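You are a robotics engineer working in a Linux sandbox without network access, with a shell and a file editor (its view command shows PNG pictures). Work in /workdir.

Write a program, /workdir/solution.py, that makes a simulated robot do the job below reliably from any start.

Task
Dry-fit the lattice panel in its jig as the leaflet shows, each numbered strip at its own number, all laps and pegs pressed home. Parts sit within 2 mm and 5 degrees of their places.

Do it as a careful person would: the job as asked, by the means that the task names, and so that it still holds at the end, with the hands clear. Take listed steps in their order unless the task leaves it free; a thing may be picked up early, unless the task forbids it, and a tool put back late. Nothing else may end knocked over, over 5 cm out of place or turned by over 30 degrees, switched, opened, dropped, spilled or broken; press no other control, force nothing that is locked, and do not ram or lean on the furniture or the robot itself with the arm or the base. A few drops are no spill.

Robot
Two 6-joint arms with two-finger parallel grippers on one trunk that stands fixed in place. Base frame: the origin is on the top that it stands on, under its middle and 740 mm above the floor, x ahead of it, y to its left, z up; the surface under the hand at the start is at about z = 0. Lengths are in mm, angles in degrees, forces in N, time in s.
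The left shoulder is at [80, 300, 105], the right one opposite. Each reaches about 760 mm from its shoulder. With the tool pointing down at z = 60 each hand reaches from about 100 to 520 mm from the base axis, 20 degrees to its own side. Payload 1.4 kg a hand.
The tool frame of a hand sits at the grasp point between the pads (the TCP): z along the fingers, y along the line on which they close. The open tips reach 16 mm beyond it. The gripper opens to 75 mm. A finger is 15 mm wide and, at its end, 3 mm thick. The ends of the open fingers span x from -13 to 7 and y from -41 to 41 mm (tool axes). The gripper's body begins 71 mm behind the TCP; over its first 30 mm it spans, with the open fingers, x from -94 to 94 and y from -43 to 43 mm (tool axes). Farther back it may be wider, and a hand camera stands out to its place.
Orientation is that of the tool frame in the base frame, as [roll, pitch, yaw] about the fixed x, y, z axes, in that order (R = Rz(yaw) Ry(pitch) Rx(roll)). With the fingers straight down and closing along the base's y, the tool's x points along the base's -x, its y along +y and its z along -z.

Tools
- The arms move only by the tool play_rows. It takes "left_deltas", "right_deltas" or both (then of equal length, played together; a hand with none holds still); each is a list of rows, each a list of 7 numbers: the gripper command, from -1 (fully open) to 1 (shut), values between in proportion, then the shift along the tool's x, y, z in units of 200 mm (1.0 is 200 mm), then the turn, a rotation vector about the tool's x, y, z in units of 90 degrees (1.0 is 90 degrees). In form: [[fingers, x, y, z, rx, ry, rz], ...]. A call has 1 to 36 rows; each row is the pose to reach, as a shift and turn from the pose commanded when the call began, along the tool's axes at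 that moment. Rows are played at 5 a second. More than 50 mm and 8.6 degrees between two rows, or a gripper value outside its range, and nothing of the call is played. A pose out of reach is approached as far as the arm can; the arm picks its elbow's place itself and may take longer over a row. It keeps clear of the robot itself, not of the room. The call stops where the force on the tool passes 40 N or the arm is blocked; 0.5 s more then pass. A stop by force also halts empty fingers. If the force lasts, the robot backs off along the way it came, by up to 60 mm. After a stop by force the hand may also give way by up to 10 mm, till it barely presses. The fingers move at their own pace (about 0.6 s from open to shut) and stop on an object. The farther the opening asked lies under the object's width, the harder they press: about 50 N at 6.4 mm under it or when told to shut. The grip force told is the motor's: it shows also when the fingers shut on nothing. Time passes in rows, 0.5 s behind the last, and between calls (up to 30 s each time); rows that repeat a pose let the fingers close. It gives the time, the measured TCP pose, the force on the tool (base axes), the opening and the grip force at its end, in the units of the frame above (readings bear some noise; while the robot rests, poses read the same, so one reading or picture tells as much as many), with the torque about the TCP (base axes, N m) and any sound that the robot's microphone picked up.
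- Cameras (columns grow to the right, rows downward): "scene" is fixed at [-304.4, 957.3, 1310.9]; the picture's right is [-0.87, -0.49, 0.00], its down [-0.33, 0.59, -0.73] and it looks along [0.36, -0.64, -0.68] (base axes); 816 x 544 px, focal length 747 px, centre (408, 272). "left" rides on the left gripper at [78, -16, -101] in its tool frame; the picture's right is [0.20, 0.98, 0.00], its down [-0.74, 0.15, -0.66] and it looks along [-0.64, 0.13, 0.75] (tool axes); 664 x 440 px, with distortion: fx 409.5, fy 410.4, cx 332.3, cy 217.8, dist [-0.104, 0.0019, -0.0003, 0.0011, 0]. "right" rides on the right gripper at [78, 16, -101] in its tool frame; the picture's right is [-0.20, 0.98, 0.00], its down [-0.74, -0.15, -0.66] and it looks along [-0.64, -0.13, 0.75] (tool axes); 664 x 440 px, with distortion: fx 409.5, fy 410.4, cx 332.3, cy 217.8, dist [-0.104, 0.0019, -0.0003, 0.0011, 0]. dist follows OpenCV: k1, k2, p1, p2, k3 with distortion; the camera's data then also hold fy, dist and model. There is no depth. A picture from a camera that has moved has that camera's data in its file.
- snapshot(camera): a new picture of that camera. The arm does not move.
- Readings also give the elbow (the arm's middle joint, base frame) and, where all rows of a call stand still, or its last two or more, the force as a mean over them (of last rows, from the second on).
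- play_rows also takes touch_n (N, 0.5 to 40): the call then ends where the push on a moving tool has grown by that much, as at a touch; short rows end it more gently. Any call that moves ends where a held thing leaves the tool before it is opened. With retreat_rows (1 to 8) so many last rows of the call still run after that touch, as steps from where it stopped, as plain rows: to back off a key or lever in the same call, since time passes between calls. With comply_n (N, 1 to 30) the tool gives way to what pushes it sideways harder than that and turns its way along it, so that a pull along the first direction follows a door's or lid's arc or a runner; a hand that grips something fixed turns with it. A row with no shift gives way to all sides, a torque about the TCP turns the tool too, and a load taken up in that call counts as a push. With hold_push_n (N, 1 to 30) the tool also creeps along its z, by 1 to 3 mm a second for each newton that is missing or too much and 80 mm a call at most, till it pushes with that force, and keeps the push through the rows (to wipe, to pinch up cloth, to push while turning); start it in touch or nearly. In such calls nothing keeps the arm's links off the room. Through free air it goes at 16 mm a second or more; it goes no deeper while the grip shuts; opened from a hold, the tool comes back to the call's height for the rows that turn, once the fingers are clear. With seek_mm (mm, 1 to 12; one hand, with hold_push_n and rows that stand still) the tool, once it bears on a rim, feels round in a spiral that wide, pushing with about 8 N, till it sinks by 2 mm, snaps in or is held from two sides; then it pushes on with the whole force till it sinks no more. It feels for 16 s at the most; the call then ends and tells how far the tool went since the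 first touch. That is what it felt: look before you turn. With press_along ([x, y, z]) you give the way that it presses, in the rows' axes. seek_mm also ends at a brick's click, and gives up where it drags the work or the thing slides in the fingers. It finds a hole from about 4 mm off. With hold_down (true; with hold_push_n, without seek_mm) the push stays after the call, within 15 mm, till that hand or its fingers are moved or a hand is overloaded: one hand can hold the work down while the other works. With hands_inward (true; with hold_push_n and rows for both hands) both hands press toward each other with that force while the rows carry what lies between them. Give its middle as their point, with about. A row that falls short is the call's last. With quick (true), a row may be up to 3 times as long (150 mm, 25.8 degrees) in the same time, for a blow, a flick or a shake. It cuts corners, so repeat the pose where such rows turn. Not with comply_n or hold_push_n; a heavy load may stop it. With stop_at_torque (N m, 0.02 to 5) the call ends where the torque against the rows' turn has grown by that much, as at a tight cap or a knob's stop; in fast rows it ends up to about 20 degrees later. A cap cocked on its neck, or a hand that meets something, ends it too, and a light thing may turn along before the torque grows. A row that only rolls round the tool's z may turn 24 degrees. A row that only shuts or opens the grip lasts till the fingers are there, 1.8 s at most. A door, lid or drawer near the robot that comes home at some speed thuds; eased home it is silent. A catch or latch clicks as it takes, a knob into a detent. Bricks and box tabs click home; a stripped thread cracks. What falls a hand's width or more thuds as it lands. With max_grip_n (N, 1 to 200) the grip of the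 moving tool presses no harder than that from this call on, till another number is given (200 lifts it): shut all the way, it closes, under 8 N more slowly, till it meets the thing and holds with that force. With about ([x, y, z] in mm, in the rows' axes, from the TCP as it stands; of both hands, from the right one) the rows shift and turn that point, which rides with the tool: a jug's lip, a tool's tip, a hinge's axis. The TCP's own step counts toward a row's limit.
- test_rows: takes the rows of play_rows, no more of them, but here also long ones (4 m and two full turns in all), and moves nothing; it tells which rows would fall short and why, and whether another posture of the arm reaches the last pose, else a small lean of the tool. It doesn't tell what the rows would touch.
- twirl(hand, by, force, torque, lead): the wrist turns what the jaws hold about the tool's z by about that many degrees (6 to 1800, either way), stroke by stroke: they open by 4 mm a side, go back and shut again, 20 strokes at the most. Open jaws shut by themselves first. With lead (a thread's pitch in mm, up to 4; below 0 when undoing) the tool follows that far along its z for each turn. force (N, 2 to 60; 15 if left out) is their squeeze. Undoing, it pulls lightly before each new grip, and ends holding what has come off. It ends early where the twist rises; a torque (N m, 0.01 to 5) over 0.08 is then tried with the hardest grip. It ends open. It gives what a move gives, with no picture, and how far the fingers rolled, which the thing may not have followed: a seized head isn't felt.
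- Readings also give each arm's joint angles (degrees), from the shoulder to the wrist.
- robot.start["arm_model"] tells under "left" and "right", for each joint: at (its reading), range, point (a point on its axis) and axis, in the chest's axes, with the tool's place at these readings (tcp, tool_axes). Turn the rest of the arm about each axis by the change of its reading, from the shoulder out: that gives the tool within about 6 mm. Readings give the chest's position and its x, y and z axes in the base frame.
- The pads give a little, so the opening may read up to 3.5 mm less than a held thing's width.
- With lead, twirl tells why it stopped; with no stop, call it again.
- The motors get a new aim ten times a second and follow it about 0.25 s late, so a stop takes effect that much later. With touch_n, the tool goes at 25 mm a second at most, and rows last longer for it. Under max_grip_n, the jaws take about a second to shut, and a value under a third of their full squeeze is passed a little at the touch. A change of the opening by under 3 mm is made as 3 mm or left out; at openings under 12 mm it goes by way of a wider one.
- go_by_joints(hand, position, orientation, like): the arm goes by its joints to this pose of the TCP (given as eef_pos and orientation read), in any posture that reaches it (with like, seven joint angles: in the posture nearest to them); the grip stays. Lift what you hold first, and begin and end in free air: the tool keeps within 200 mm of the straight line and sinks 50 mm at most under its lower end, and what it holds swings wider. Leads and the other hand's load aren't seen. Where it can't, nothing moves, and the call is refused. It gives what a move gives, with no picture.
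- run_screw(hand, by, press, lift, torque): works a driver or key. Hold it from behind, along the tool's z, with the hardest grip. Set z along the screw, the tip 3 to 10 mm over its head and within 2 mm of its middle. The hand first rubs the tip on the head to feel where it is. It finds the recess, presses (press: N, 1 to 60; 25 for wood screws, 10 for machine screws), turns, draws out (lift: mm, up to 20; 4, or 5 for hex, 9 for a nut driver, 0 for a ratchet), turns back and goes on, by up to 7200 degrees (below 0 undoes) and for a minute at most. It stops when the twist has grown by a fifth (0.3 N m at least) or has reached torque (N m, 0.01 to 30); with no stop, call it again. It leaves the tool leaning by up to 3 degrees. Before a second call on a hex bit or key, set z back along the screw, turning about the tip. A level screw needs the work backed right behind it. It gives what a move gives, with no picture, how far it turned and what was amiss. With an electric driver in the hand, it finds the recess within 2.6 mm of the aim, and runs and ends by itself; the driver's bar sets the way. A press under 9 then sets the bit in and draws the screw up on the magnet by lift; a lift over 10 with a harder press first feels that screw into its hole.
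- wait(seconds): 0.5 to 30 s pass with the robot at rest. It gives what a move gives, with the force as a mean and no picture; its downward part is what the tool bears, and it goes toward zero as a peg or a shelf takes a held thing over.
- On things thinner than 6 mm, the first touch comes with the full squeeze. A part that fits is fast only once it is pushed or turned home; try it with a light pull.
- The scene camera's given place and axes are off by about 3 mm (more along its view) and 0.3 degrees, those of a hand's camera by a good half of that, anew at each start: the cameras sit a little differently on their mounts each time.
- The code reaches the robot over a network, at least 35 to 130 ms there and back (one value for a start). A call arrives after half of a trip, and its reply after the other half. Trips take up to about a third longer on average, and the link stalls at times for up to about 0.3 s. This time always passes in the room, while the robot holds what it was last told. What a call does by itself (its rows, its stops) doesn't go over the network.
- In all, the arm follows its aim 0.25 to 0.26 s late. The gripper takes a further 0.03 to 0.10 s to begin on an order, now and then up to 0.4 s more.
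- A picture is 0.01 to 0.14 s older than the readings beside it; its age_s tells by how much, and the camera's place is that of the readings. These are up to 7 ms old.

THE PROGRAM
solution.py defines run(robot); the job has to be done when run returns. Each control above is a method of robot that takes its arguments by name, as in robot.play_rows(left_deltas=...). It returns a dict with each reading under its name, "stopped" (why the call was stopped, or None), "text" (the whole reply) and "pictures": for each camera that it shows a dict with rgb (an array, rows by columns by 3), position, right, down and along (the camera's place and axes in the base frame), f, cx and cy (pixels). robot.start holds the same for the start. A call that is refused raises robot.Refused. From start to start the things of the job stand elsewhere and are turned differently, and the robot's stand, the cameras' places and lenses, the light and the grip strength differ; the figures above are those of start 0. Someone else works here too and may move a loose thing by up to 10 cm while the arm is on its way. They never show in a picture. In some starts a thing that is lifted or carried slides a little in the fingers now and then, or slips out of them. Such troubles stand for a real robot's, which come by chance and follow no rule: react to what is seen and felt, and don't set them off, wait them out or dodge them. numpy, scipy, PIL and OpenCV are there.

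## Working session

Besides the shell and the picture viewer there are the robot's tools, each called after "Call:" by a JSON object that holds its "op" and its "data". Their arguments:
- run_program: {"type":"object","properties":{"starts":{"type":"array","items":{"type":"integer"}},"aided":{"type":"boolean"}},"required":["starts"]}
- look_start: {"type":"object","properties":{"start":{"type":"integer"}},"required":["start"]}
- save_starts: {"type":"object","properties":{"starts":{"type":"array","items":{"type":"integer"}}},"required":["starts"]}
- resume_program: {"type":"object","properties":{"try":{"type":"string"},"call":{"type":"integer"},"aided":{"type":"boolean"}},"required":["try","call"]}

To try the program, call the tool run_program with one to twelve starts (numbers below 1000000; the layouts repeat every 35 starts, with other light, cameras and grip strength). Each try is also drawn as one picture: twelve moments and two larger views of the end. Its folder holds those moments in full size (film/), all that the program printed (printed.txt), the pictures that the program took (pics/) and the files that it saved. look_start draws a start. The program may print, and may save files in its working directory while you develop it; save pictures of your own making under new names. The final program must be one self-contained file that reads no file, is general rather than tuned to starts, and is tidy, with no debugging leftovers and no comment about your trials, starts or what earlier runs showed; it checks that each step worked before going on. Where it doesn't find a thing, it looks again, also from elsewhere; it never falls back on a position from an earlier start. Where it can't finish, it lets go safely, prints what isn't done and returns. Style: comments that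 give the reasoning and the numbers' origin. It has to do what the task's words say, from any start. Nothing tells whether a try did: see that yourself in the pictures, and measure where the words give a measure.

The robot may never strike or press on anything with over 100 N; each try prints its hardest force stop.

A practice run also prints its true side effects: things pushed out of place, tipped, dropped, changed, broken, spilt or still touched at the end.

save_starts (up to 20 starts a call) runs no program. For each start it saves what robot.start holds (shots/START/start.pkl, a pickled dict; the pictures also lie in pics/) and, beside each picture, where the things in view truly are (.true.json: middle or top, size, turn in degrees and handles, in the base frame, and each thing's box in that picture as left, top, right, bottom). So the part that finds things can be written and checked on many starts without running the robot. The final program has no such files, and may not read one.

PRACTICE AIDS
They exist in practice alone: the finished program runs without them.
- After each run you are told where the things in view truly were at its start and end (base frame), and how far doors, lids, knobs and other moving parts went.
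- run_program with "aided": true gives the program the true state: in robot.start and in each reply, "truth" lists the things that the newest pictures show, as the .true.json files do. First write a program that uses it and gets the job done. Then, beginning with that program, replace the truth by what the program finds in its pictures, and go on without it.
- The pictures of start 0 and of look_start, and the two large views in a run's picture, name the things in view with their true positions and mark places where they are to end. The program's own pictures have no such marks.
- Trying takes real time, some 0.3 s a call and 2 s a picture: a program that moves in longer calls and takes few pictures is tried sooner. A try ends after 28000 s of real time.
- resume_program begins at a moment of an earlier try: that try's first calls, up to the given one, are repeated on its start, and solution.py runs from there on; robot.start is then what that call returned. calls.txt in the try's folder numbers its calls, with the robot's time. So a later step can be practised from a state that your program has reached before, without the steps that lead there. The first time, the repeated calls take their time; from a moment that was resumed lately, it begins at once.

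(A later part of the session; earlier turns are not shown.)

```bash
cd /workdir && cat src/c_*.py src/e_*.py
```

```text
# ------------------------------------------------------------------------------------------------
# Pictures: casting rays at the model, and fitting its edges to those in a picture.
# A "thing" is a pair (shape, pose); "xy" is a ray's direction in the camera's axes, at z = 1.
# ------------------------------------------------------------------------------------------------

LUMA = np.array([.299, .587, .114])
# Brightness and two colour differences; those are weighted up as wood differs mainly in hue.
YCC = np.array([LUMA, 3 * ((1, 0, 0) - LUMA), 2 * ((0, 0, 1) - LUMA)])
TONES = COLOURS @ YCC.T
RANDOM = np.random.default_rng(0)


class View:
    """One picture. told: the camera's pose as reported; camera: its best known world pose."""

    def __init__(self, picture):
        self.rgb = picture['rgb'].astype('f4')
        self.ycc = cv2.transform(self.rgb, YCC)
        self.f = picture['f']
        self.size = np.array(self.rgb.shape[1::-1])
        self.matrix = np.array([[self.f, 0, picture['cx']],
                                [0, picture.get('fy', self.f), picture['cy']], [0, 0, 1]])
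        self.dist = np.array(picture.get('dist', np.zeros(5)), float)
        axes = np.array([picture['right'], picture['down'], picture['along']]).T
        self.told = self.camera = pose(picture['position'], Rotation.from_matrix(axes).as_matrix())
        self.hand = []  # the gripper and what it holds, where they show in the picture
        soft = np.log(cv2.GaussianBlur(self.rgb, (0, 0), .7) + 4)
        self.hue = soft[..., :2] - soft[..., 1:]  # log of red / green and of green / blue
        self.grey = np.zeros(2)                   # the hue that the grey bench has here

    def pixel(self, xy):
        x, y = xy[..., 0], xy[..., 1]
        k1, k2, p1, p2 = self.dist[:4]
        r2 = np.minimum(x * x + y * y, 2.5)  # the polynomial folds back far outside the picture
        radial = 1 + k1 * r2 + k2 * r2 * r2
        bent = np.stack([x * radial + 2 * p1 * x * y + p2 * (r2 + 2 * x * x),
                         y * radial + 2 * p2 * x * y + p1 * (r2 + 2 * y * y)], -1)
        return bent * self.matrix.diagonal()[:2] + self.matrix[:2, 2]

    def inside(self, xy, border=3):
        pixel = self.pixel(xy)
        return ((pixel >= border) & (pixel <= self.size - 1 - border)).all(-1)

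    def project(self, points):
        local = apply(inv(self.camera), points)
        return local[..., :2] / np.maximum(local[..., 2:], 1), local[..., 2]

    def grid(self, step):
        """The rays of every step-th pixel, as rows by columns."""
        pixels = np.stack(np.meshgrid(*(np.arange(0., n, step) for n in self.size)), -1)
        rays = cv2.undistortPoints(pixels.reshape(-1, 1, 2), self.matrix, self.dist)
        return rays.reshape(pixels.shape)

    def sample(self, image, xy):
        """The image's values along rays that are given as rows by columns."""
        return cv2.remap(image, self.pixel(xy).astype('f4'), None, cv2.INTER_CUBIC,
                         borderMode=cv2.BORDER_REPLICATE)

    def redness(self):
        """About 0.28 on the parts, 0.16 on the pegs, and under 0.09 on jig, racks and bench."""
        return ((self.hue - self.grey) @ (1, -.35)).astype('f4')

    def yellowness(self):
        """About 0.35 on pine, 0.15 on plywood, and 0 on the bench."""
        return ((self.hue - self.grey) @ (-.35, 1)).astype('f4')

    def on_plane(self, xy, z):
        rays = np.c_[xy, np.ones(len(xy))] @ self.camera[:3, :3].T
        return self.camera[:3, 3] + rays * (z - self.camera[2, 3]) / np.minimum(rays[:, 2:], -1e-3)


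def cast(camera, things, xy, shrink=0.):
    """For each ray: depth, material, how far the face points up, and which thing it meets."""
    rays = np.c_[xy, np.ones(len(xy))]
    depth = -(camera[2, 3] + shrink) / np.minimum(rays @ camera[2, :3], -1e-3)
    material, up, which = np.full(len(xy), BENCH), np.ones(len(xy)), np.full(len(xy), -1)
    world = inv(camera)

    def near(corners, x, y):
        if corners[:, 2].max() < 5:
            return np.zeros(0, int)
        spots = corners[:, :2] / np.maximum(corners[:, 2:], 1)
        low, high = spots.min(0), spots.max(0)
        return np.flatnonzero((x >= low[0]) & (x <= high[0]) & (y >= low[1]) & (y <= high[1]))

    for number, (shape, T) in enumerate(things):
        M = world @ T
        subset = near(apply(M, shape.corners), rays[:, 0], rays[:, 1])
        if not len(subset):
            continue
        eye, x, y, local = inv(M)[:3, 3], rays[subset, 0], rays[subset, 1], rays[subset] @ M[:3, :3]
        for corners, planes, stuff in shape.pieces:
            j = near(apply(M, corners), x, y)
            if not len(j):
                continue
            slope = planes[:, :3] @ local[j].T
            slope[np.abs(slope) < 1e-9] = 1e-9
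            t = -(planes[:, :3] @ eye + planes[:, 3] + shrink)[:, None] / slope
            entries = np.where(slope < 0, t, -1e9)
            entry, leave = entries.max(0), np.where(slope > 0, t, 1e9).min(0)
            hit = (entry < leave) & (entry > 0) & (entry < depth[subset[j]])
            i = subset[j[hit]]
            depth[i], material[i], which[i] = entry[hit], stuff, number
            up[i] = planes[entries[:, hit].argmax(0), :3] @ T[2, :3]
    return depth, material, up, which


def heights_of(things, points):
    """How high the things reach over some points."""
    far = 1e6
    xy = points.reshape(-1, 3)[:, :2] * (1, -1) / far
    return far - cast(shift(z=far) @ turn(X, 180), things, xy)[0]


class Edges:
    """The points on a group's edges that should show, with the colour step across each."""

    def __init__(self, view, group, others, limit=900):
        camera, things = view.camera, group + others
        rows = np.vstack([shape.edges_at(T) for shape, T in group])
        xy, depth = view.project(rows[:, :3])
        along = rows[:, 3:6] @ camera[:3, :3]
        along = along[:, :2] - xy * along[:, 2:]
        keep = np.flatnonzero((depth > 30) & view.inside(xy, 4) & (norm(along, axis=1) > .25))
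        keep = keep[cast(camera, things, xy[keep], .15)[0] > depth[keep]]
        rows, xy, depth, along = rows[keep], xy[keep], depth[keep], along[keep]
        along /= norm(along, axis=1, keepdims=True)
        across = along[:, ::-1] * (-1, 1)

        # Paint the model at four spots across the edge. Light comes from above, so upright faces
        # are about half as bright. Only a clear step with nothing else close to it is of use.
        spots = xy[:, None] + np.array([-2.6, -.7, .7, 2.6])[:, None] / view.f * across[:, None]
        behind, material, up, _ = (a.reshape(-1, 4)
                                   for a in cast(camera, things, spots.reshape(-1, 2)))
        tone = TONES[material] * (.48 + .52 * up.clip(0, 1))[..., None]
        mark = rows[:, 6].astype(int)
        tone[mark >= 0, :2] = TONES[mark[mark >= 0], None]
        steps = np.diff(tone, axis=1) / ((tone[:, 1:, :1] + tone[:, :-1, :1]) / 2 + 10)
        size = norm(steps, axis=2)
        keep = np.flatnonzero((size[:, 1] > .3) & (size[:, ::2].max(1, initial=0) < .2)
                              & (behind.min(1, initial=1e9) > depth - 12))
        if len(keep) > limit:
            keep = keep[np.linspace(0, len(keep) - 1, limit).astype(int)]
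        self.view, self.count = view, len(keep)
        self.points, self.xy, self.depth = rows[keep, :3], xy[keep], depth[keep]
        self.along, self.across = along[keep], across[keep]
        self.step, self.thin = steps[keep, 1], mark[keep] == INK

    def jacobian(self, frame):
        """Pixels that each point moves across its edge for a twist of the group about frame."""
        gradient = np.c_[self.across, -(self.across * self.xy).sum(1)]
        gradient = gradient * (self.view.f / self.depth[:, None]) @ self.view.camera[:3, :3].T
        gradient = gradient @ frame[:3, :3]
        return np.c_[gradient, np.radians(np.cross(apply(inv(frame), self.points), gradient))]

    def search(self, reach):
        """For each point, the four best fitting steps within reach: score and offset (pixels)."""
        view = self.view
        offsets = np.arange(-reach - 3, reach + 4)
        rays = self.xy[:, None] + offsets[:, None] * self.across[:, None] / view.f
        line = sum(view.sample(view.ycc, rays + t * self.along[:, None] / view.f)
                   for t in (-1, 0, 1)) / 3
        change = line[:, 4:] - line[:, :-4]  # the cameras blur colour more than brightness
        change[..., 0] = line[:, 3:-1, 0] - line[:, 1:-3, 0]
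        change[self.thin] = ((line[:, 4:] + line[:, :-4]) / 2 - line[:, 2:-2])[self.thin]
        level = np.maximum(line[:, 3:-1, 0] + line[:, 1:-3, 0], 0) / 2 + 10
        wanted = self.step.copy()
        wanted[self.thin, 1:] = 0
        wanted /= norm(wanted, axis=1, keepdims=True) + 1e-9
        response = np.einsum('nkc,nc->nk', change, wanted)
        agreement = (response / (norm(change, axis=2) + .1)).clip(0, 1) ** 3
        strength = (response / level - .04) / (.3 * norm(self.step, axis=1, keepdims=True))
        a, b, c = response[:, :-2], response[:, 1:-1], response[:, 2:]
        score = ((b >= a) & (b > c) & view.inside(rays[:, 3:-3], 2)) * \
            (strength.clip(0, 1) * agreement)[:, 1:-1]
        offset = offsets[3:-3] + ((c - a) / (2 * np.maximum(2 * b - a - c, 1e-4))).clip(-.5, .5)
        best = np.argsort(-score, axis=1)[:, :4]
        return np.take_along_axis(score, best, 1), np.take_along_axis(offset, best, 1)


class Fit:
    """The twist x about frame that lays a rigid group of things on the picture.

    prior: the covariance that x has beforehand. information: what the picture tells about x.
    share: how many of the count edge points were found, from 0 to about 0.85.
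    """

    def __init__(self, view, group, others, frame, prior):
        self.x, self.information, self.share, self.count = np.zeros(6), np.zeros((6, 6)), 0., 0
        self.move = pose()
        for first in (True, False, False):
            edges = Edges(view, [(shape, self.move @ T) for shape, T in group], others)
            if edges.count < 8:
                self.share = self.count = 0
                return
            self.improve(edges, edges.jacobian(frame @ twist(self.x)), prior, first)
            self.move = frame @ twist(self.x) @ inv(frame)

    def improve(self, edges, J, prior, first):
        spread = np.percentile(np.sqrt(np.einsum('ni,ij,nj->n', J, prior, J)), 80)
        reach = int(np.clip(2.5 * spread, 4, 70)) if first else 4
        score, offset = edges.search(reach)
        guesses, widths = np.zeros((1, 6)), (1.5, 1, .7, .7)
        if reach > 4:
            # Notches and tallies repeat, so the nearest edge may be the wrong one: draw many
            # twists from the prior, and follow up those that bring most points near an edge.
            guesses = RANDOM.multivariate_normal(np.zeros(6), prior, 80 * reach)
            guesses[0] = 0
            bins = np.arange(-reach - 8, reach + 9)
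            nearness = (score[..., None] * np.exp(-(offset[..., None] - bins) ** 2 / 18)).max(1)
            index = (np.rint(guesses @ J.T).astype(int) - bins[0]).clip(0, len(bins) - 1)
            guesses = guesses[np.argsort(-nearness[np.arange(len(J)), index].sum(1))[:24]]
            widths = (4, 3, 3, 2, 2, 1.5, 1.5, 1, 1, .7)
        # Neighbouring points err alike: all together count as 40 at most, of 0.5 pixels each.
        noise, firmness = .25 * max(1, edges.count / 40), np.linalg.inv(prior)
        for width in widths:
            misses = offset - (guesses @ J.T)[..., None]
            weights = score * np.exp(-misses ** 2 / (2 * width ** 2))
            best = weights.argmax(2)[..., None]
            weights, misses = (np.take_along_axis(a, best, 2)[..., 0] for a in (weights, misses))
            information = (J.T * weights[:, None]) @ J / noise
            pull = (weights * misses) @ J / noise - (self.x + guesses) @ firmness
            guesses = guesses + np.linalg.solve(information + firmness, pull[..., None])[..., 0]
        unlikely = np.einsum('hi,ij,hj->h', self.x + guesses, firmness, self.x + guesses)
        best = np.argmax(weights.sum(1) - 2 * noise * unlikely)
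        self.x = untwist(twist(self.x) @ twist(guesses[best]))
        self.information, self.edges, self.weights = information[best], edges, weights[best]
        self.share, self.count = weights[best].mean(), edges.count


# ------------------------------------------------------------------------------------------------
# Finding the jig and the parts in a picture
# ------------------------------------------------------------------------------------------------

RED = .18          # halfway between the redness of the parts and that of everything else
STOCK = [(kind.shape, slot) for kind, slots in SLOTS.items() for slot in slots]


def grown(mask, pixels):
    return cv2.dilate(mask.astype('u1'), np.ones((2 * pixels + 1,) * 2)) > 0


def find_jig(view):
    """The jig's pose in the base frame from a scene picture, or None."""
    cell, half = 5, 100  # a plan of the bench in cells of 5 mm, and the template's half size
    xs, ys = np.arange(-700, 1200, cell), np.arange(-1100, 1100, cell)
    plan = np.stack(np.broadcast_arrays(xs[:, None], ys, FLOOR), -1)
    xy = view.project(plan)[0]
    seen = view.inside(xy)
    # Most of what lies before the robot is bare bench.
    before = seen & (np.abs(plan[..., 0] - 250) < 300) & (np.abs(plan[..., 1]) < 450)
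    view.grey = np.median(view.sample(view.hue, xy)[before], 0)
    yellow = (view.sample(view.yellowness(), xy).clip(0, .35) * seen).astype('f4')
    cells = np.stack(np.meshgrid(*[np.arange(-half, half + 1)] * 2, indexing='ij'), -1)
    above = shift(z=1e5) @ turn(X, 180)
    material = cast(above, FIXTURE, cells.reshape(-1, 2) * (1, -1) * cell / 1e5)[1]
    template = np.select([material == PINE, material == PLY], [1, .45]).reshape(cells.shape[:2])
    template = (template - cv2.GaussianBlur(template, (0, 0), 6)).astype('f4')
    found = []
    for yaw in range(0, 360, 3):
        turned = cv2.warpAffine(template, cv2.getRotationMatrix2D((half, half), yaw, 1),
                                template.shape)
        _, score, _, (j, i) = cv2.minMaxLoc(cv2.matchTemplate(yellow, turned, cv2.TM_CCORR))
        found.append((score, xs[i + half], ys[j + half], yaw))
    _, x, y, yaw = max(found)
    jig = shift(x, y) @ turn(Z, yaw)
    view.camera = inv(jig) @ view.told
    fit = Fit(view, FIXTURE, STOCK + [LEAFLET], pose(), variances(5, 5, 2, .2, .2, 1.5))
    if fit.share < .25:
        return None
    view.camera = inv(fit.move) @ view.camera
    return jig @ fit.move


def middle(kind, T):
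    return T @ shift(z=kind.height / 2)


class Survey:
    """A picture compared with the model at every second pixel."""

    STEP = 2

    def __init__(self, view, things):
        self.view, self.ground, self.things = view, things, things + view.hand
        self.rays = view.grid(self.STEP)
        depth, material, _, _ = cast(view.camera, self.things, self.rays.reshape(-1, 2))
        self.depth, self.material = (a.reshape(self.rays.shape[:2]) for a in (depth, material))
        self.points = apply(view.camera, np.dstack([self.rays * self.depth[..., None], self.depth]))
        self.area = (self.depth * self.STEP / view.f) ** 2  # of a pixel, in square mm
        x0, x1, y0, y1 = BENCH_AREA
        self.on_bench = ((self.points[..., :2] > (x0, y0))
                         & (self.points[..., :2] < (x1, y1))).all(-1)
        bare = self.on_bench & (self.material == BENCH)
        if view.hand and bare.mean() > .04:
            view.grey = np.median(view.hue[::self.STEP, ::self.STEP][bare], 0)
        self.red = view.redness()[::self.STEP, ::self.STEP]
        # Where the colour tells nothing new: on known wood, the hand, the leaflet, in the dark.
        self.mute = grown(np.isin(self.material, (WOOD, DOWEL, BLACK, PAPER)), 1) \
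            | (view.ycc[::self.STEP, ::self.STEP, 0] < 15)

    def evidence(self, pale=False):
        """1 for wood that the model doesn't explain, -2 where there plainly is none, else 0."""
        level = np.where(self.material == BENCH, .08, .115) if pale else RED
        return np.where(self.red > level, 1, -2).astype('f4') * ~self.mute

    def strays(self, pale=False):
        """Masks of the patches of unexplained wood, largest first."""
        wood = (self.evidence(pale) > 0) & self.on_bench
        # The white tallies and the dark notches would cut a strip into pieces.
        size = int(9 * self.view.f / np.median(self.depth) / self.STEP) * 2 + 1
        joined = cv2.morphologyEx(wood.astype('u1'), cv2.MORPH_CLOSE, np.ones((min(size, 9),) * 2))
        count, labels = cv2.connectedComponents(joined)
        areas = np.bincount(labels[wood], self.area[wood], count)
        patches = [wood & (labels == k) for k in np.argsort(-areas) if k and areas[k] > 120]
        # Colours run into each other, so red wood has a pale fringe.
        return [patch for patch in patches if not pale or (self.red[patch] > .21).mean() < .15]

    def silhouette(self, kind, T):
        """The pixels at which a part in that pose would show."""
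        depth, _, _, which = cast(self.view.camera, [(kind.shape, T)], self.rays.reshape(-1, 2))
        return ((which == 0) & (depth < self.depth.ravel() + 1)).reshape(self.depth.shape)

    def rim(self, silhouette):
        """The pixels around a silhouette at which no wood is expected."""
        return grown(silhouette, 5) & ~grown(silhouette, 2) & ~self.mute

    def coloured(self, kind, silhouette):
        """How much of a silhouette has the part's colour."""
        level, rim = RED, self.rim(silhouette)
        if kind.upright is PEG and rim.any():  # pale, but about 0.1 redder than what is around it
            level = np.median(self.red[rim]) + .05
        return (self.red[silhouette] > level).mean() if silhouette.any() else 0.

    def visible(self, points, border=6):
        """Which points are in view and not hidden, and their rows and columns."""
        xy, depth = self.view.project(points)
        spots = (self.view.pixel(xy) / self.STEP).round().astype(int)[..., ::-1]
        index = tuple(np.moveaxis(spots.clip(0, np.array(self.depth.shape) - 1), -1, 0))
        return self.view.inside(xy, border) & (self.depth[index] > depth - 4), index

    def shows_well(self, kind, T):
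        eye = self.view.camera[:3, 3] - middle(kind, T)[:3, 3]
        top = apply(T, [(x, 0, kind.height) for x in np.linspace(-.5, .5, 21) * kind.length])
        return self.visible(top)[0].mean() > .6 and norm(eye) < 420 and eye[2] > .45 * norm(eye)

    def match(self, kind, T, spread):
        """Fits a part near a pose: a score and the fitted pose, or None if it isn't there."""
        fit = Fit(self.view, [(kind.shape, T)], self.things, middle(kind, T), variances(*spread))
        share, count = (.2, 10) if kind.upright is PEG else (.4, 20)  # round, so with soft edges
        T = fit.move @ T
        if fit.share < share or fit.count < count \
                or self.coloured(kind, self.silhouette(kind, T)) < .6:
            return None
        return (fit.share - .75 * share) * fit.count, T

    def directions(self, patch, z, evidence):
        """The three directions along which most of a patch's outline runs, seen from above."""
        outline = patch & grown(evidence < 0, 1)
        points = self.view.on_plane(self.rays[outline], z)
        across = apply(turn(Z, -np.arange(180)), points)[..., 1] / 2.5
        scores = np.array([(np.bincount((row - row.min(initial=0)).astype(int)) ** 2).sum()
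                           for row in across])
        peaks = np.flatnonzero(scores == maximum_filter1d(scores, 13, mode='wrap'))
        return peaks[np.argsort(-scores[peaks])[:3]]

    def placements(self, kind, patch, frame, evidence):
        """Where along the axes of frame a part covers most of a patch, and little besides.

        If its ends don't show there are several such poses.
        """
        size = np.array([kind.length, kind.width])
        points = self.view.on_plane(self.rays[patch][::5], frame[2, 3] + kind.height / 2)
        points = apply(inv(frame), points)[:, :2]
        low = np.minimum(points.min(0), points.max(0) - size) - 10
        xs, ys = map(np.arange, low, np.maximum(points.max(0), points.min(0) + size) + 10, (2, 2))
        plan = 0
        for z in (1, kind.height - 1):
            seen, index = self.visible(apply(frame, np.stack(
                np.broadcast_arrays(xs[:, None], ys, z), -1)), 0)
            plan = plan + evidence[index] * seen
        sums = cv2.matchTemplate(plan, np.ones((size / 2).round().astype(int), 'f4'), cv2.TM_CCORR)
        best = sums.max(1)
        rows = np.flatnonzero((best > best.max() - 3 * kind.width) & (best > 0))
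        rows = rows[(rows - best.argmax()) % 6 == 0][:12]
        return [frame @ shift(*low + 2 * np.array([row, sums[row].argmax()]) + size / 2 - 1)
                for row in rows]

    def settled(self, kind, T):
        """The pose in which a part that shows at T would rest on what is under it."""
        xs = np.linspace(-.49, .49, 24) * kind.length
        under = list(itertools.product(xs, np.array([-.3, 0, .3]) * kind.width, [0]))
        eye = self.view.camera[:3, 3]
        for _ in range(2):
            heights = heights_of(self.ground, apply(T, under)).reshape(24, 3).max(1)
            # It lies on two points, one to either side of its middle.
            slopes = (heights[12:] - heights[:12, None]) / (xs[12:] - xs[:12, None])
            levels = heights[12:] - slopes * xs[12:]
            ray = middle(kind, T)[:3, 3] - eye
            T = pose(ray * (levels.max() - T[2, 3]) / ray[2]) @ T
        return T @ turn(Y, -np.degrees(np.arctan(slopes.flat[levels.argmax()])))

    def ranked(self, guesses, spread, evidence):
        """Fits the guesses (kind, pose) that cover most wood; gives score, kind, pose of each."""
        covers = np.array([(evidence * self.area)[self.silhouette(*guess)].sum()
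                           for guess in guesses])
        found = []
        for k in np.argsort(-covers)[:24]:
            kind, T = guesses[k]
            for flip in kind.flips if covers[k] > .6 * covers.max() else ():
                result = self.match(kind, T @ turn(Z, flip), spread)
                found += [(result[0], kind, result[1])] if result else []
        return found

    def explanations(self, patch, pale):
        """The parts that a patch might be, however they lie."""
        evidence, guesses = self.evidence(pale), []
        levels = np.unique(np.percentile(self.points[grown(patch, 6), 2], (20, 95)).round())
        for z in levels:
            for yaw in self.directions(patch, z + 8, evidence):
                frame = turn(Z, yaw) @ shift(z=z)
                guesses += [(kind, self.settled(kind, T))
                            for kind in STANCES if (kind.upright is PEG) == pale
                            for T in self.placements(kind, patch, frame, evidence)]
        # On the bench it lies level; on or beside something it may be tilted.
        return self.ranked(guesses, (4, 3, .5, .3, .3, 1.5), evidence) + (
            self.ranked(guesses, (4, 3, 2.5, 8, 1.5, 1.5), evidence) if len(levels) > 1 else [])


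def tally_scores(view, T, others):
    """How well 1 to 7 white bars fit the top of a cross strip; None if it doesn't show well."""
    along = np.arange(-14, 14.1, .25)
    points = apply(T, np.stack(np.broadcast_arrays(along, [[-1.5], [0], [1.5]], CROSS.height), -1))
    xy, depth = view.project(points)
    hidden = cast(view.camera, others, xy.reshape(-1, 2))[0] < depth.ravel() - 1
    pixels = norm(view.pixel(xy[1, -1]) - view.pixel(xy[1, 0])) / 28  # per mm along the strip
    steep = view.camera[2, 3] - points[1, 56, 2] > .5 * norm(view.camera[:3, 3] - points[1, 56])
    if hidden.any() or not view.inside(xy).all() or pixels * TALLY < 4 or not steep:
        return None
    profile = view.sample(view.rgb, xy)[..., 2].mean(0)  # white stands out most in blue
    scores = []
    for number in NUMBER_Y:
        bars = TALLY * (np.arange(number) - (number - 1) / 2)
        # The strip may be a millimetre off along itself; two would turn a bar into a gap.
        trials = [np.exp(-(along[:, None] - bars - slip) ** 2 / (2 * .8 ** 2)).sum(1)
                  for slip in np.arange(-1, 1.1, .25)]
        scores.append(max(np.corrcoef(profile, trial)[0, 1] for trial in trials))
    return np.array(scores)
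```

```bash
cd /workdir && cat src/d_*.py
```

```text
# ------------------------------------------------------------------------------------------------
# An arm's build: the joint axes of robot.start['arm_model'], the gripper as pictures show it
# ------------------------------------------------------------------------------------------------

SIDES = {'left': 1, 'right': -1}
UPPER_ARM, FOREARM, WRIST = 264, (-60, 245), 74
DOWN = turn(Y, 180)                     # tool axes with the fingers pointing down
TOOL = shift(-44, 0, -166.3) @ DOWN     # the TCP lies 44 mm beside the roll axis
TIP = 16                                # from the TCP to the fingertips
# Where the hand cameras are told to sit, in the tool's axes.
MOUNTS = {'left': twist([78.4, -15.8, -101.5, -34.354, -27.971, 74.70]),
          'right': twist([78.4, 15.9, -101.5, -29.514, -36.2475, 96.824])}
# The joints' ranges; the elbow is straight at 14 degrees, and is kept well bent.
LOWEST, HIGHEST = np.array([-148, -88, 26, -88, -88, -118]), np.array([148, 118, 175, 88, 88, 118])


def links(q):
    """The frames behind the six joints, seen from the arm's root; the last one is the tool's."""
    q = np.moveaxis(q, -1, 0)
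    return list(itertools.accumulate(
        [turn(Z, q[0]), shift(20) @ turn(Y, q[1]), shift(z=UPPER_ARM) @ turn(Y, q[2]),
         shift(FOREARM[0], 0, FOREARM[1]) @ turn(Y, q[3] - 180), shift(z=-WRIST) @ turn(X, q[4]),
         turn(Z, q[5]) @ TOOL], np.matmul))


def joints(tool):
    """The joint angles for a tool pose seen from the root, elbow up; NaN where out of reach."""
    flange = tool @ inv(TOOL)
    x, y, z = np.moveaxis(flange[..., :3, 3], -1, 0)
    swing = np.arctan2(y, x)
    M = turn(Z, -np.degrees(swing)) @ flange
    pitch = np.arctan2(M[..., 0, 2], M[..., 2, 2])
    out, up = np.hypot(x, y) - 20 + WRIST * np.sin(pitch), z + WRIST * np.cos(pitch)
    forearm = np.hypot(*FOREARM)
    cosine = (out ** 2 + up ** 2 - UPPER_ARM ** 2 - forearm ** 2) / (2 * UPPER_ARM * forearm)
    bend = np.arccos(np.where(np.abs(cosine) <= 1, cosine, np.nan))
    shoulder = np.arctan2(out, up) - np.arctan2(forearm * np.sin(bend),
                                                UPPER_ARM + forearm * cosine)
    elbow = bend + np.arctan2(-FOREARM[0], FOREARM[1])
    return np.degrees(np.stack([swing, shoulder, elbow, pitch + np.pi - shoulder - elbow,
                                np.arcsin(-M[..., 1, 2].clip(-1, 1)),
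                                np.arctan2(M[..., 1, 0], M[..., 1, 1])], -1))


def leeway(q):
    """Degrees to the nearest joint limit."""
    return np.nan_to_num(np.minimum(q - LOWEST, HIGHEST - q).min(-1), nan=-99)


def torques(frames, point, force):
    """What a force at a point does to each joint (N m), all seen from the arm's root."""
    axes = np.stack([T[..., :3, axis] for T, axis in zip(frames, (Z, Y, Y, Y, X))]
                    + [-frames[5][..., :3, Z]], -2)
    pivots = np.stack([T[..., :3, 3] for T in frames[:5] + frames[4:5]], -2)
    return (np.cross(point[..., None, :] - pivots, force) * axes).sum(-1) / 1000


def own_weight(q):
    """The joint torques of the arm's own weight. Rough masses do, as only their trend is used."""
    frames = links(q)
    _, shoulder, elbow, wrist, yaw, tool = (T[..., :3, 3] for T in frames)
    masses = ((1, (shoulder + elbow) / 2, 1.4), (2, (elbow + wrist) / 2, 1), (3, yaw, .4),
              (5, .36 * tool + .64 * yaw, .9))
    return sum(torques(frames, point, (0, 0, -9.81 * kg)) * (np.arange(6) <= last)
               for last, point, kg in masses)


# A finger by its cross-sections: tool z, x of its back edge, thickness. Its front is at x = 5.5.
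FINGER = np.array([(16, -6, 2.7), (-10, -22, 8.5), (-35, -48, 19), (-62, -94, 30)])


def gripper_shape(opening):
    """What the gripper hides in its own camera's picture, with 2 mm to spare."""
    shape = Shape()
    for side in (-1, 1):
        rings = [[(x, side * (opening / 2 + y), z + 2) for x in (back - 2, 7.5)
                  for y in (-2, thickness + 2)] for z, back, thickness in FINGER]
        for lower, upper in zip(rings, rings[1:]):
            shape.hull(lower + upper, BLACK)
        shape.hull([(x, side * y, z) for x in (-94, 7.5) for z in (-52, -80)
                    for y in (opening / 2 - 2, opening / 2 + 29)], BLACK)
    shape.hull([(x, y - opening / 2, z) for x in (-3, 7) for y in (-28, 38) for z in (-61, -75)],
               BLACK)
    shape.hull([(x, y, z) for x in (0, 5) for y in (-70, 70) for z in (-68, -90)], BLACK)
    return shape


def hand_balls(side, opening):
    """Balls (x, y, z, radius) that fill the hand, in the tool's axes; bulky bits get some room."""
    balls = []
    for z in (14.6, 11, 6.5, 1, -6, -14, -24, -37, -54):
        back, thickness = (np.interp(-z, -FINGER[:, 0], FINGER[:, k]) for k in (1, 2))
        radius = thickness / 2
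        balls += [(x, sign * (opening / 2 + radius), z, radius) for sign in (-1, 1)
                  for x in np.linspace(back + radius, 5.5 - radius, 4)]
    balls += [(x, y, -77, 19) for x in (-80, -44, -8) for y in (-32, 0, 32)]
    balls += [(-44, 0, z, 38) for z in (-110, -145)]
    balls += [(x, -SIDES[side] * 16, -115, radius) for x, radius in ((20, 14), (50, 14), (87, 27))]
    return np.array(balls)


# Balls that fill the arm, for each link of links() in its own axes, with 5 mm to spare.
LINK_BALLS = {1: [(0, 0, z, 45) for z in (70, 135, 200)] + [(0, 0, 264, 62)],
              2: [(-55, 0, 35, 55), (-60, 0, 105, 43), (-60, 0, 175, 40), (-60, 0, 245, 45)],
              3: [(0, 0, -WRIST, 42), (85, 0, -WRIST, 46)]}
# Folded up and back, the arm is clear of the bench, of the walls and of the other arm's work.
PARKED = np.array([20, -45, 100, 84, 0, 0])


class Calibration:
    """Where the tool truly is for given readings, learnt from pictures of the jig.

    The unknowns, six of each, with what is usual for these arms: the pose of the root, the
    joints' zero errors, their bending under load (degrees per N m), their play (degrees to either
    side), and the pose of the camera on its mount.
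    """

    USUAL = np.array([0] * 12 + [0, .04, 0, .75, .8, 0] + [.13, .04, .03, .05, .06, .03] + [0] * 6)
    SPREAD = np.array([8, 8, 5, .7, .7, .7, 1.5, 1, 1, 2.5, 3, 3, 0, .04, .06, .3, .3, 0,
                       .06, .03, .03, .03, .03, .03, 1.2, 1.2, 1.2, .17, .17, .17])
    SCATTER = np.array([.3, .3, .3, .06, .06, .06])  # what this model leaves unexplained

    def __init__(self, root, mount):
        self.nominal_root, self.nominal_mount = root, mount
        self.z = np.zeros(len(self.USUAL))  # the unknowns, in units of their spread
        self.covariance = np.eye(len(self.z))
        self.sightings = []

    def unknowns(self, z=None):
        return np.split(self.USUAL + self.SPREAD * (self.z if z is None else z), 5, -1)

    @property
    def root(self):
        return self.nominal_root @ twist(self.unknowns()[0])

    @property
    def mount(self):
        return self.nominal_mount @ twist(self.unknowns()[4])

    def true_joints(self, q, heading=0, z=None):
        _, zero, bending, play, _ = self.unknowns(z)
        return q + zero + bending * own_weight(q) - play * heading

    def readings(self, true, heading=0):
        q = 2 * true - self.true_joints(true, heading)
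        return q + true - self.true_joints(q, heading)

    def tool(self, q, heading=0):
        return self.root @ links(self.true_joints(q, heading))[-1]

    def camera(self, q, heading, z):
        root, *_, mount = self.unknowns(z)
        return (self.nominal_root @ twist(root) @ links(self.true_joints(q, heading, z))[-1]
                @ self.nominal_mount @ twist(mount))

    def slopes(self, q, heading):
        """The camera's poses for stacked readings, and their twists for each unknown."""
        step = 1e-3
        trials = self.z + np.vstack([0 * self.z, step * np.eye(len(self.z))])
        cameras = self.camera(q[:, None], heading[:, None], trials)
        twists = untwist(inv(cameras[:, :1]) @ cameras[:, 1:])
        return cameras[:, 0], twists.swapaxes(1, 2) / step

    def expect(self, q, heading):
        """The camera's pose, and the covariance of a twist about it."""
        (camera,), (J,) = self.slopes(q[None], heading[None])
        return camera, J @ self.covariance @ J.T + variances(*2 * self.SCATTER)

    def learn(self, q, heading, camera, information):
        """Adds a measured camera pose. Those taken near the newest one count most."""
        self.sightings.append((q, heading, camera, np.linalg.inv(information + 1e-6 * np.eye(6))))
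        qs, headings, cameras, covariances = (np.array(a) for a in zip(*self.sightings))
        distance = np.tanh(norm(qs - q, axis=1) / 30)
        firmness = np.linalg.inv(covariances + variances(*self.SCATTER)
                                 * (1 + 8 * distance[:, None, None]))
        for count in range(4):
            expected, J = self.slopes(qs, headings)
            misses = untwist(inv(expected) @ cameras)
            surprise = np.einsum('ni,nij,nj->n', misses, firmness, misses) if count else 0 * distance
            weighted = J.swapaxes(1, 2) @ firmness / (1 + surprise / 16)[:, None, None]
            self.covariance = np.linalg.inv((weighted @ J).sum(0) + np.eye(len(self.z)))
            self.z = self.z + self.covariance @ ((weighted @ misses[..., None]).sum(0)[:, 0]
                                                 - self.z)


class Trouble(Exception):
    """A step didn't go as planned; the caller looks again and makes a new plan."""


class Arm:
    """Moves one arm along paths of joint readings. Poses given to it are true world poses."""

    FRICTION = np.array([.18, .55, .35, .22, .22, .25])  # degrees by which the joints trail
    STIFFNESS = np.radians([80, 80, 80, 10, 10, 10])  # N m per degree of that trailing

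    def __init__(self, robot, side):
        self.robot, self.side = robot, side
        self.root = shift(60, 300 * SIDES[side], 105)  # in the base frame
        self.calibration = self.load = None
        self.heading = np.zeros(6)  # which way each joint last moved, -1 to 1
        self.opening = 75
        self.read(robot.start)
        self.plan = self.aim = self.q  # where the joints should be, and what they are told
        self.adrift = True             # the pose that the robot counts rows from isn't known

    def read(self, reply):
        axes = Rotation.from_euler('xyz', reply[self.side + '_orientation'], degrees=True)
        self.q = joints(inv(self.root) @ pose(reply[self.side + '_eef_pos'], axes.as_matrix()))
        self.gap = reply[self.side + '_opening']
        self.force = np.array(reply[self.side + '_contact_force'])

    @property
    def tool(self):
        return self.calibration.tool(self.q, self.heading)

    @property
    def planned(self):
        return self.calibration.tool(self.plan, self.heading)

    def solve(self, tools, heading=0):
        true = joints(inv(self.calibration.root) @ tools)
        return self.calibration.readings(true, heading)

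    def anchor(self):
        """Rows count from the commanded pose; go_by_joints is the way to set that outright."""
        tool = self.root @ links(self.plan)[-1]
        angles = Rotation.from_matrix(tool[:3, :3]).as_euler('xyz', degrees=True)
        try:
            self.read(self.robot.go_by_joints(hand=self.side, position=tool[:3, 3].tolist(),
                                              orientation=angles.tolist()))
        except self.robot.Refused:
            return
        self.aim, self.adrift = self.plan, False

    def play(self, aims):
        """Sends joint aims as rows, five a second, with more in between where steps are long."""
        tools = links(np.array([self.aim, *aims]))[-1]
        steps = untwist(inv(tools[:-1]) @ tools[1:])
        counts = np.maximum(norm(steps[:, :3], axis=1) / 46, norm(steps[:, 3:], axis=1) / 8) + 1
        aims = np.vstack([np.linspace(a, b, int(count) + 1)[1:]
                          for a, b, count in zip([self.aim, *aims], aims, counts)])
        for start in range(0, len(aims), 36):
            batch = np.array(aims[start:start + 36])
            steps = untwist(inv(links(self.aim)[-1]) @ links(batch)[-1])
            rows = np.c_[np.full(len(batch), 1 - self.opening / 37.5),
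                         steps[:, :3] / 200, steps[:, 3:] / 90]
            before = self.q
            try:
                reply = self.robot.play_rows(**{self.side + '_deltas': rows.tolist()})
            except self.robot.Refused as refusal:
                self.plan = self.aim
                raise Trouble(f'the {self.side} arm refused a move: {refusal}')
            self.read(reply)
            # A joint turns back only once its aim has crossed the band of friction.
            follower = before
            for aim in batch:
                moved = follower.clip(aim - self.FRICTION, aim + self.FRICTION) - follower
                follower, self.heading = follower + moved, (self.heading + moved / .15).clip(-1, 1)
            self.aim = batch[-1]
            if reply['stopped'] or 'out of reach' in reply['text']:
                self.plan = self.aim = self.q
                self.adrift = True
                raise Trouble(f'the {self.side} arm was stopped: {reply["stopped"] or "at its reach"}')
            if self.load and not self.holds(self.load[0].kind):
                self.plan = self.aim
                raise Trouble(f'the {self.load[0].kind.name} has slipped out of the fingers')

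    def follow(self, path):
        """Plays a path with each aim a little ahead of its joint, to make up for the friction."""
        lead = (self.aim - self.plan - self.bearing(self.plan)).clip(-self.FRICTION, self.FRICTION)
        aims = []
        for step in np.diff([self.plan, *path], axis=0):
            lead = (lead + step / .08 * self.FRICTION).clip(-self.FRICTION, self.FRICTION)
            aims.append(lead)
        self.plan = path[-1]
        self.play(path + np.array(aims) + self.bearing(path))

    def bearing(self, q):
        """How far the aims have to lie beyond the joints to carry the load."""
        if not self.load:
            return 0
        part, seat = self.load
        frames = links(q)
        return torques(frames, (frames[-1] @ seat)[..., :3, 3], (0, 0, part.kind.weight)) \
            / self.STIFFNESS

    def sweep(self, waypoints):
        """Goes through waypoints by the joints, easing in and out so that no corner is cut."""
        path = []
        for a, b in zip([self.plan, *waypoints], waypoints):
            tools = links(np.linspace(a, b, 11))[-1]
            steps = untwist(inv(tools[:-1]) @ tools[1:])
            # Rows may be 50 mm and 8.6 degrees apart; the easing is 1.5 times as fast mid-way.
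            rows = 15 * max(norm(steps[:, :3], axis=1).max() / 42,
                            norm(steps[:, 3:], axis=1).max() / 7.2)
            t = np.linspace(0, 1, int(rows) + 3)[1:, None]
            path += list(a + (b - a) * t * t * (3 - 2 * t))
        self.follow(np.array(path + path[-1:]))

    def line(self, target, step=8):
        """The readings along a straight line of the tool, so many mm apart at the most."""
        start = self.planned
        way = untwist(inv(start) @ target)
        count = int(max(norm(way[:3]) / step, norm(way[3:]) / step * 3)) + 1
        path = self.solve(start @ twist(way * np.arange(1, count + 1)[:, None] / count),
                          self.heading)
        if leeway(path).min() < 0:
            raise Trouble(f'the {self.side} arm does not reach that far')
        return path

    def move(self, *targets, step=8):
        start, path = self.plan, []
        try:
            for target in targets:
                path += list(self.line(target, step))
                self.plan = path[-1]
        finally:
            self.plan = start
        self.follow(np.array(path + path[-1:]))

    def descend(self, tool, heights):
        """Comes down over a pose in stages, each making up for half of what the last one missed.

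        That leaves about 0.6 mm of error. Returns the pose to aim at in place of tool.
        """
        trim = np.zeros(6)
        for height in heights:
            self.move(up(tool, height) @ twist(trim), step=3)
            trim = (trim - untwist(inv(up(tool, height)) @ self.tool) / 2).clip(-3, 3)
        return tool @ twist(trim)

    def exert(self, T, loads, target=None):
        """Pushes at T, by rows of forces and a torque about its z.

        The tool meanwhile stays as planned, or goes on to a target nearby.
        """
        frames = links(self.calibration.true_joints(self.plan))
        T = inv(self.calibration.root) @ T
        units = [torques(frames, T[:3, 3], T[:3, axis]) for axis in (X, Y, Z)]
        units.append(torques(frames, T[:3, 3] + 1000 * T[:3, X], T[:3, Y]) - units[Y])
        end = self.plan if target is None else self.line(target)[-1]
        path, self.plan = np.linspace(self.plan, end, len(loads)), end
        self.play(path + self.bearing(end) + loads @ np.array(units) / self.STIFFNESS)

    def relax(self):
        """Takes all push off the joints."""
        self.plan = self.q
        self.play([self.q] * 2)

    def grip(self, opening):
        """Moves the fingers. Aims that lead would let the arm creep on as they shake it."""
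        self.opening, self.plan = opening, self.q
        self.play([self.q] * 3)

    def holds(self, kind):
        return -3.6 < self.gap - kind.width < 2  # the pads give by up to 3.5 mm

    def offset(self, T):
        """Where the held part is, as a twist from T."""
        return untwist(inv(T) @ self.tool @ self.load[1])
```

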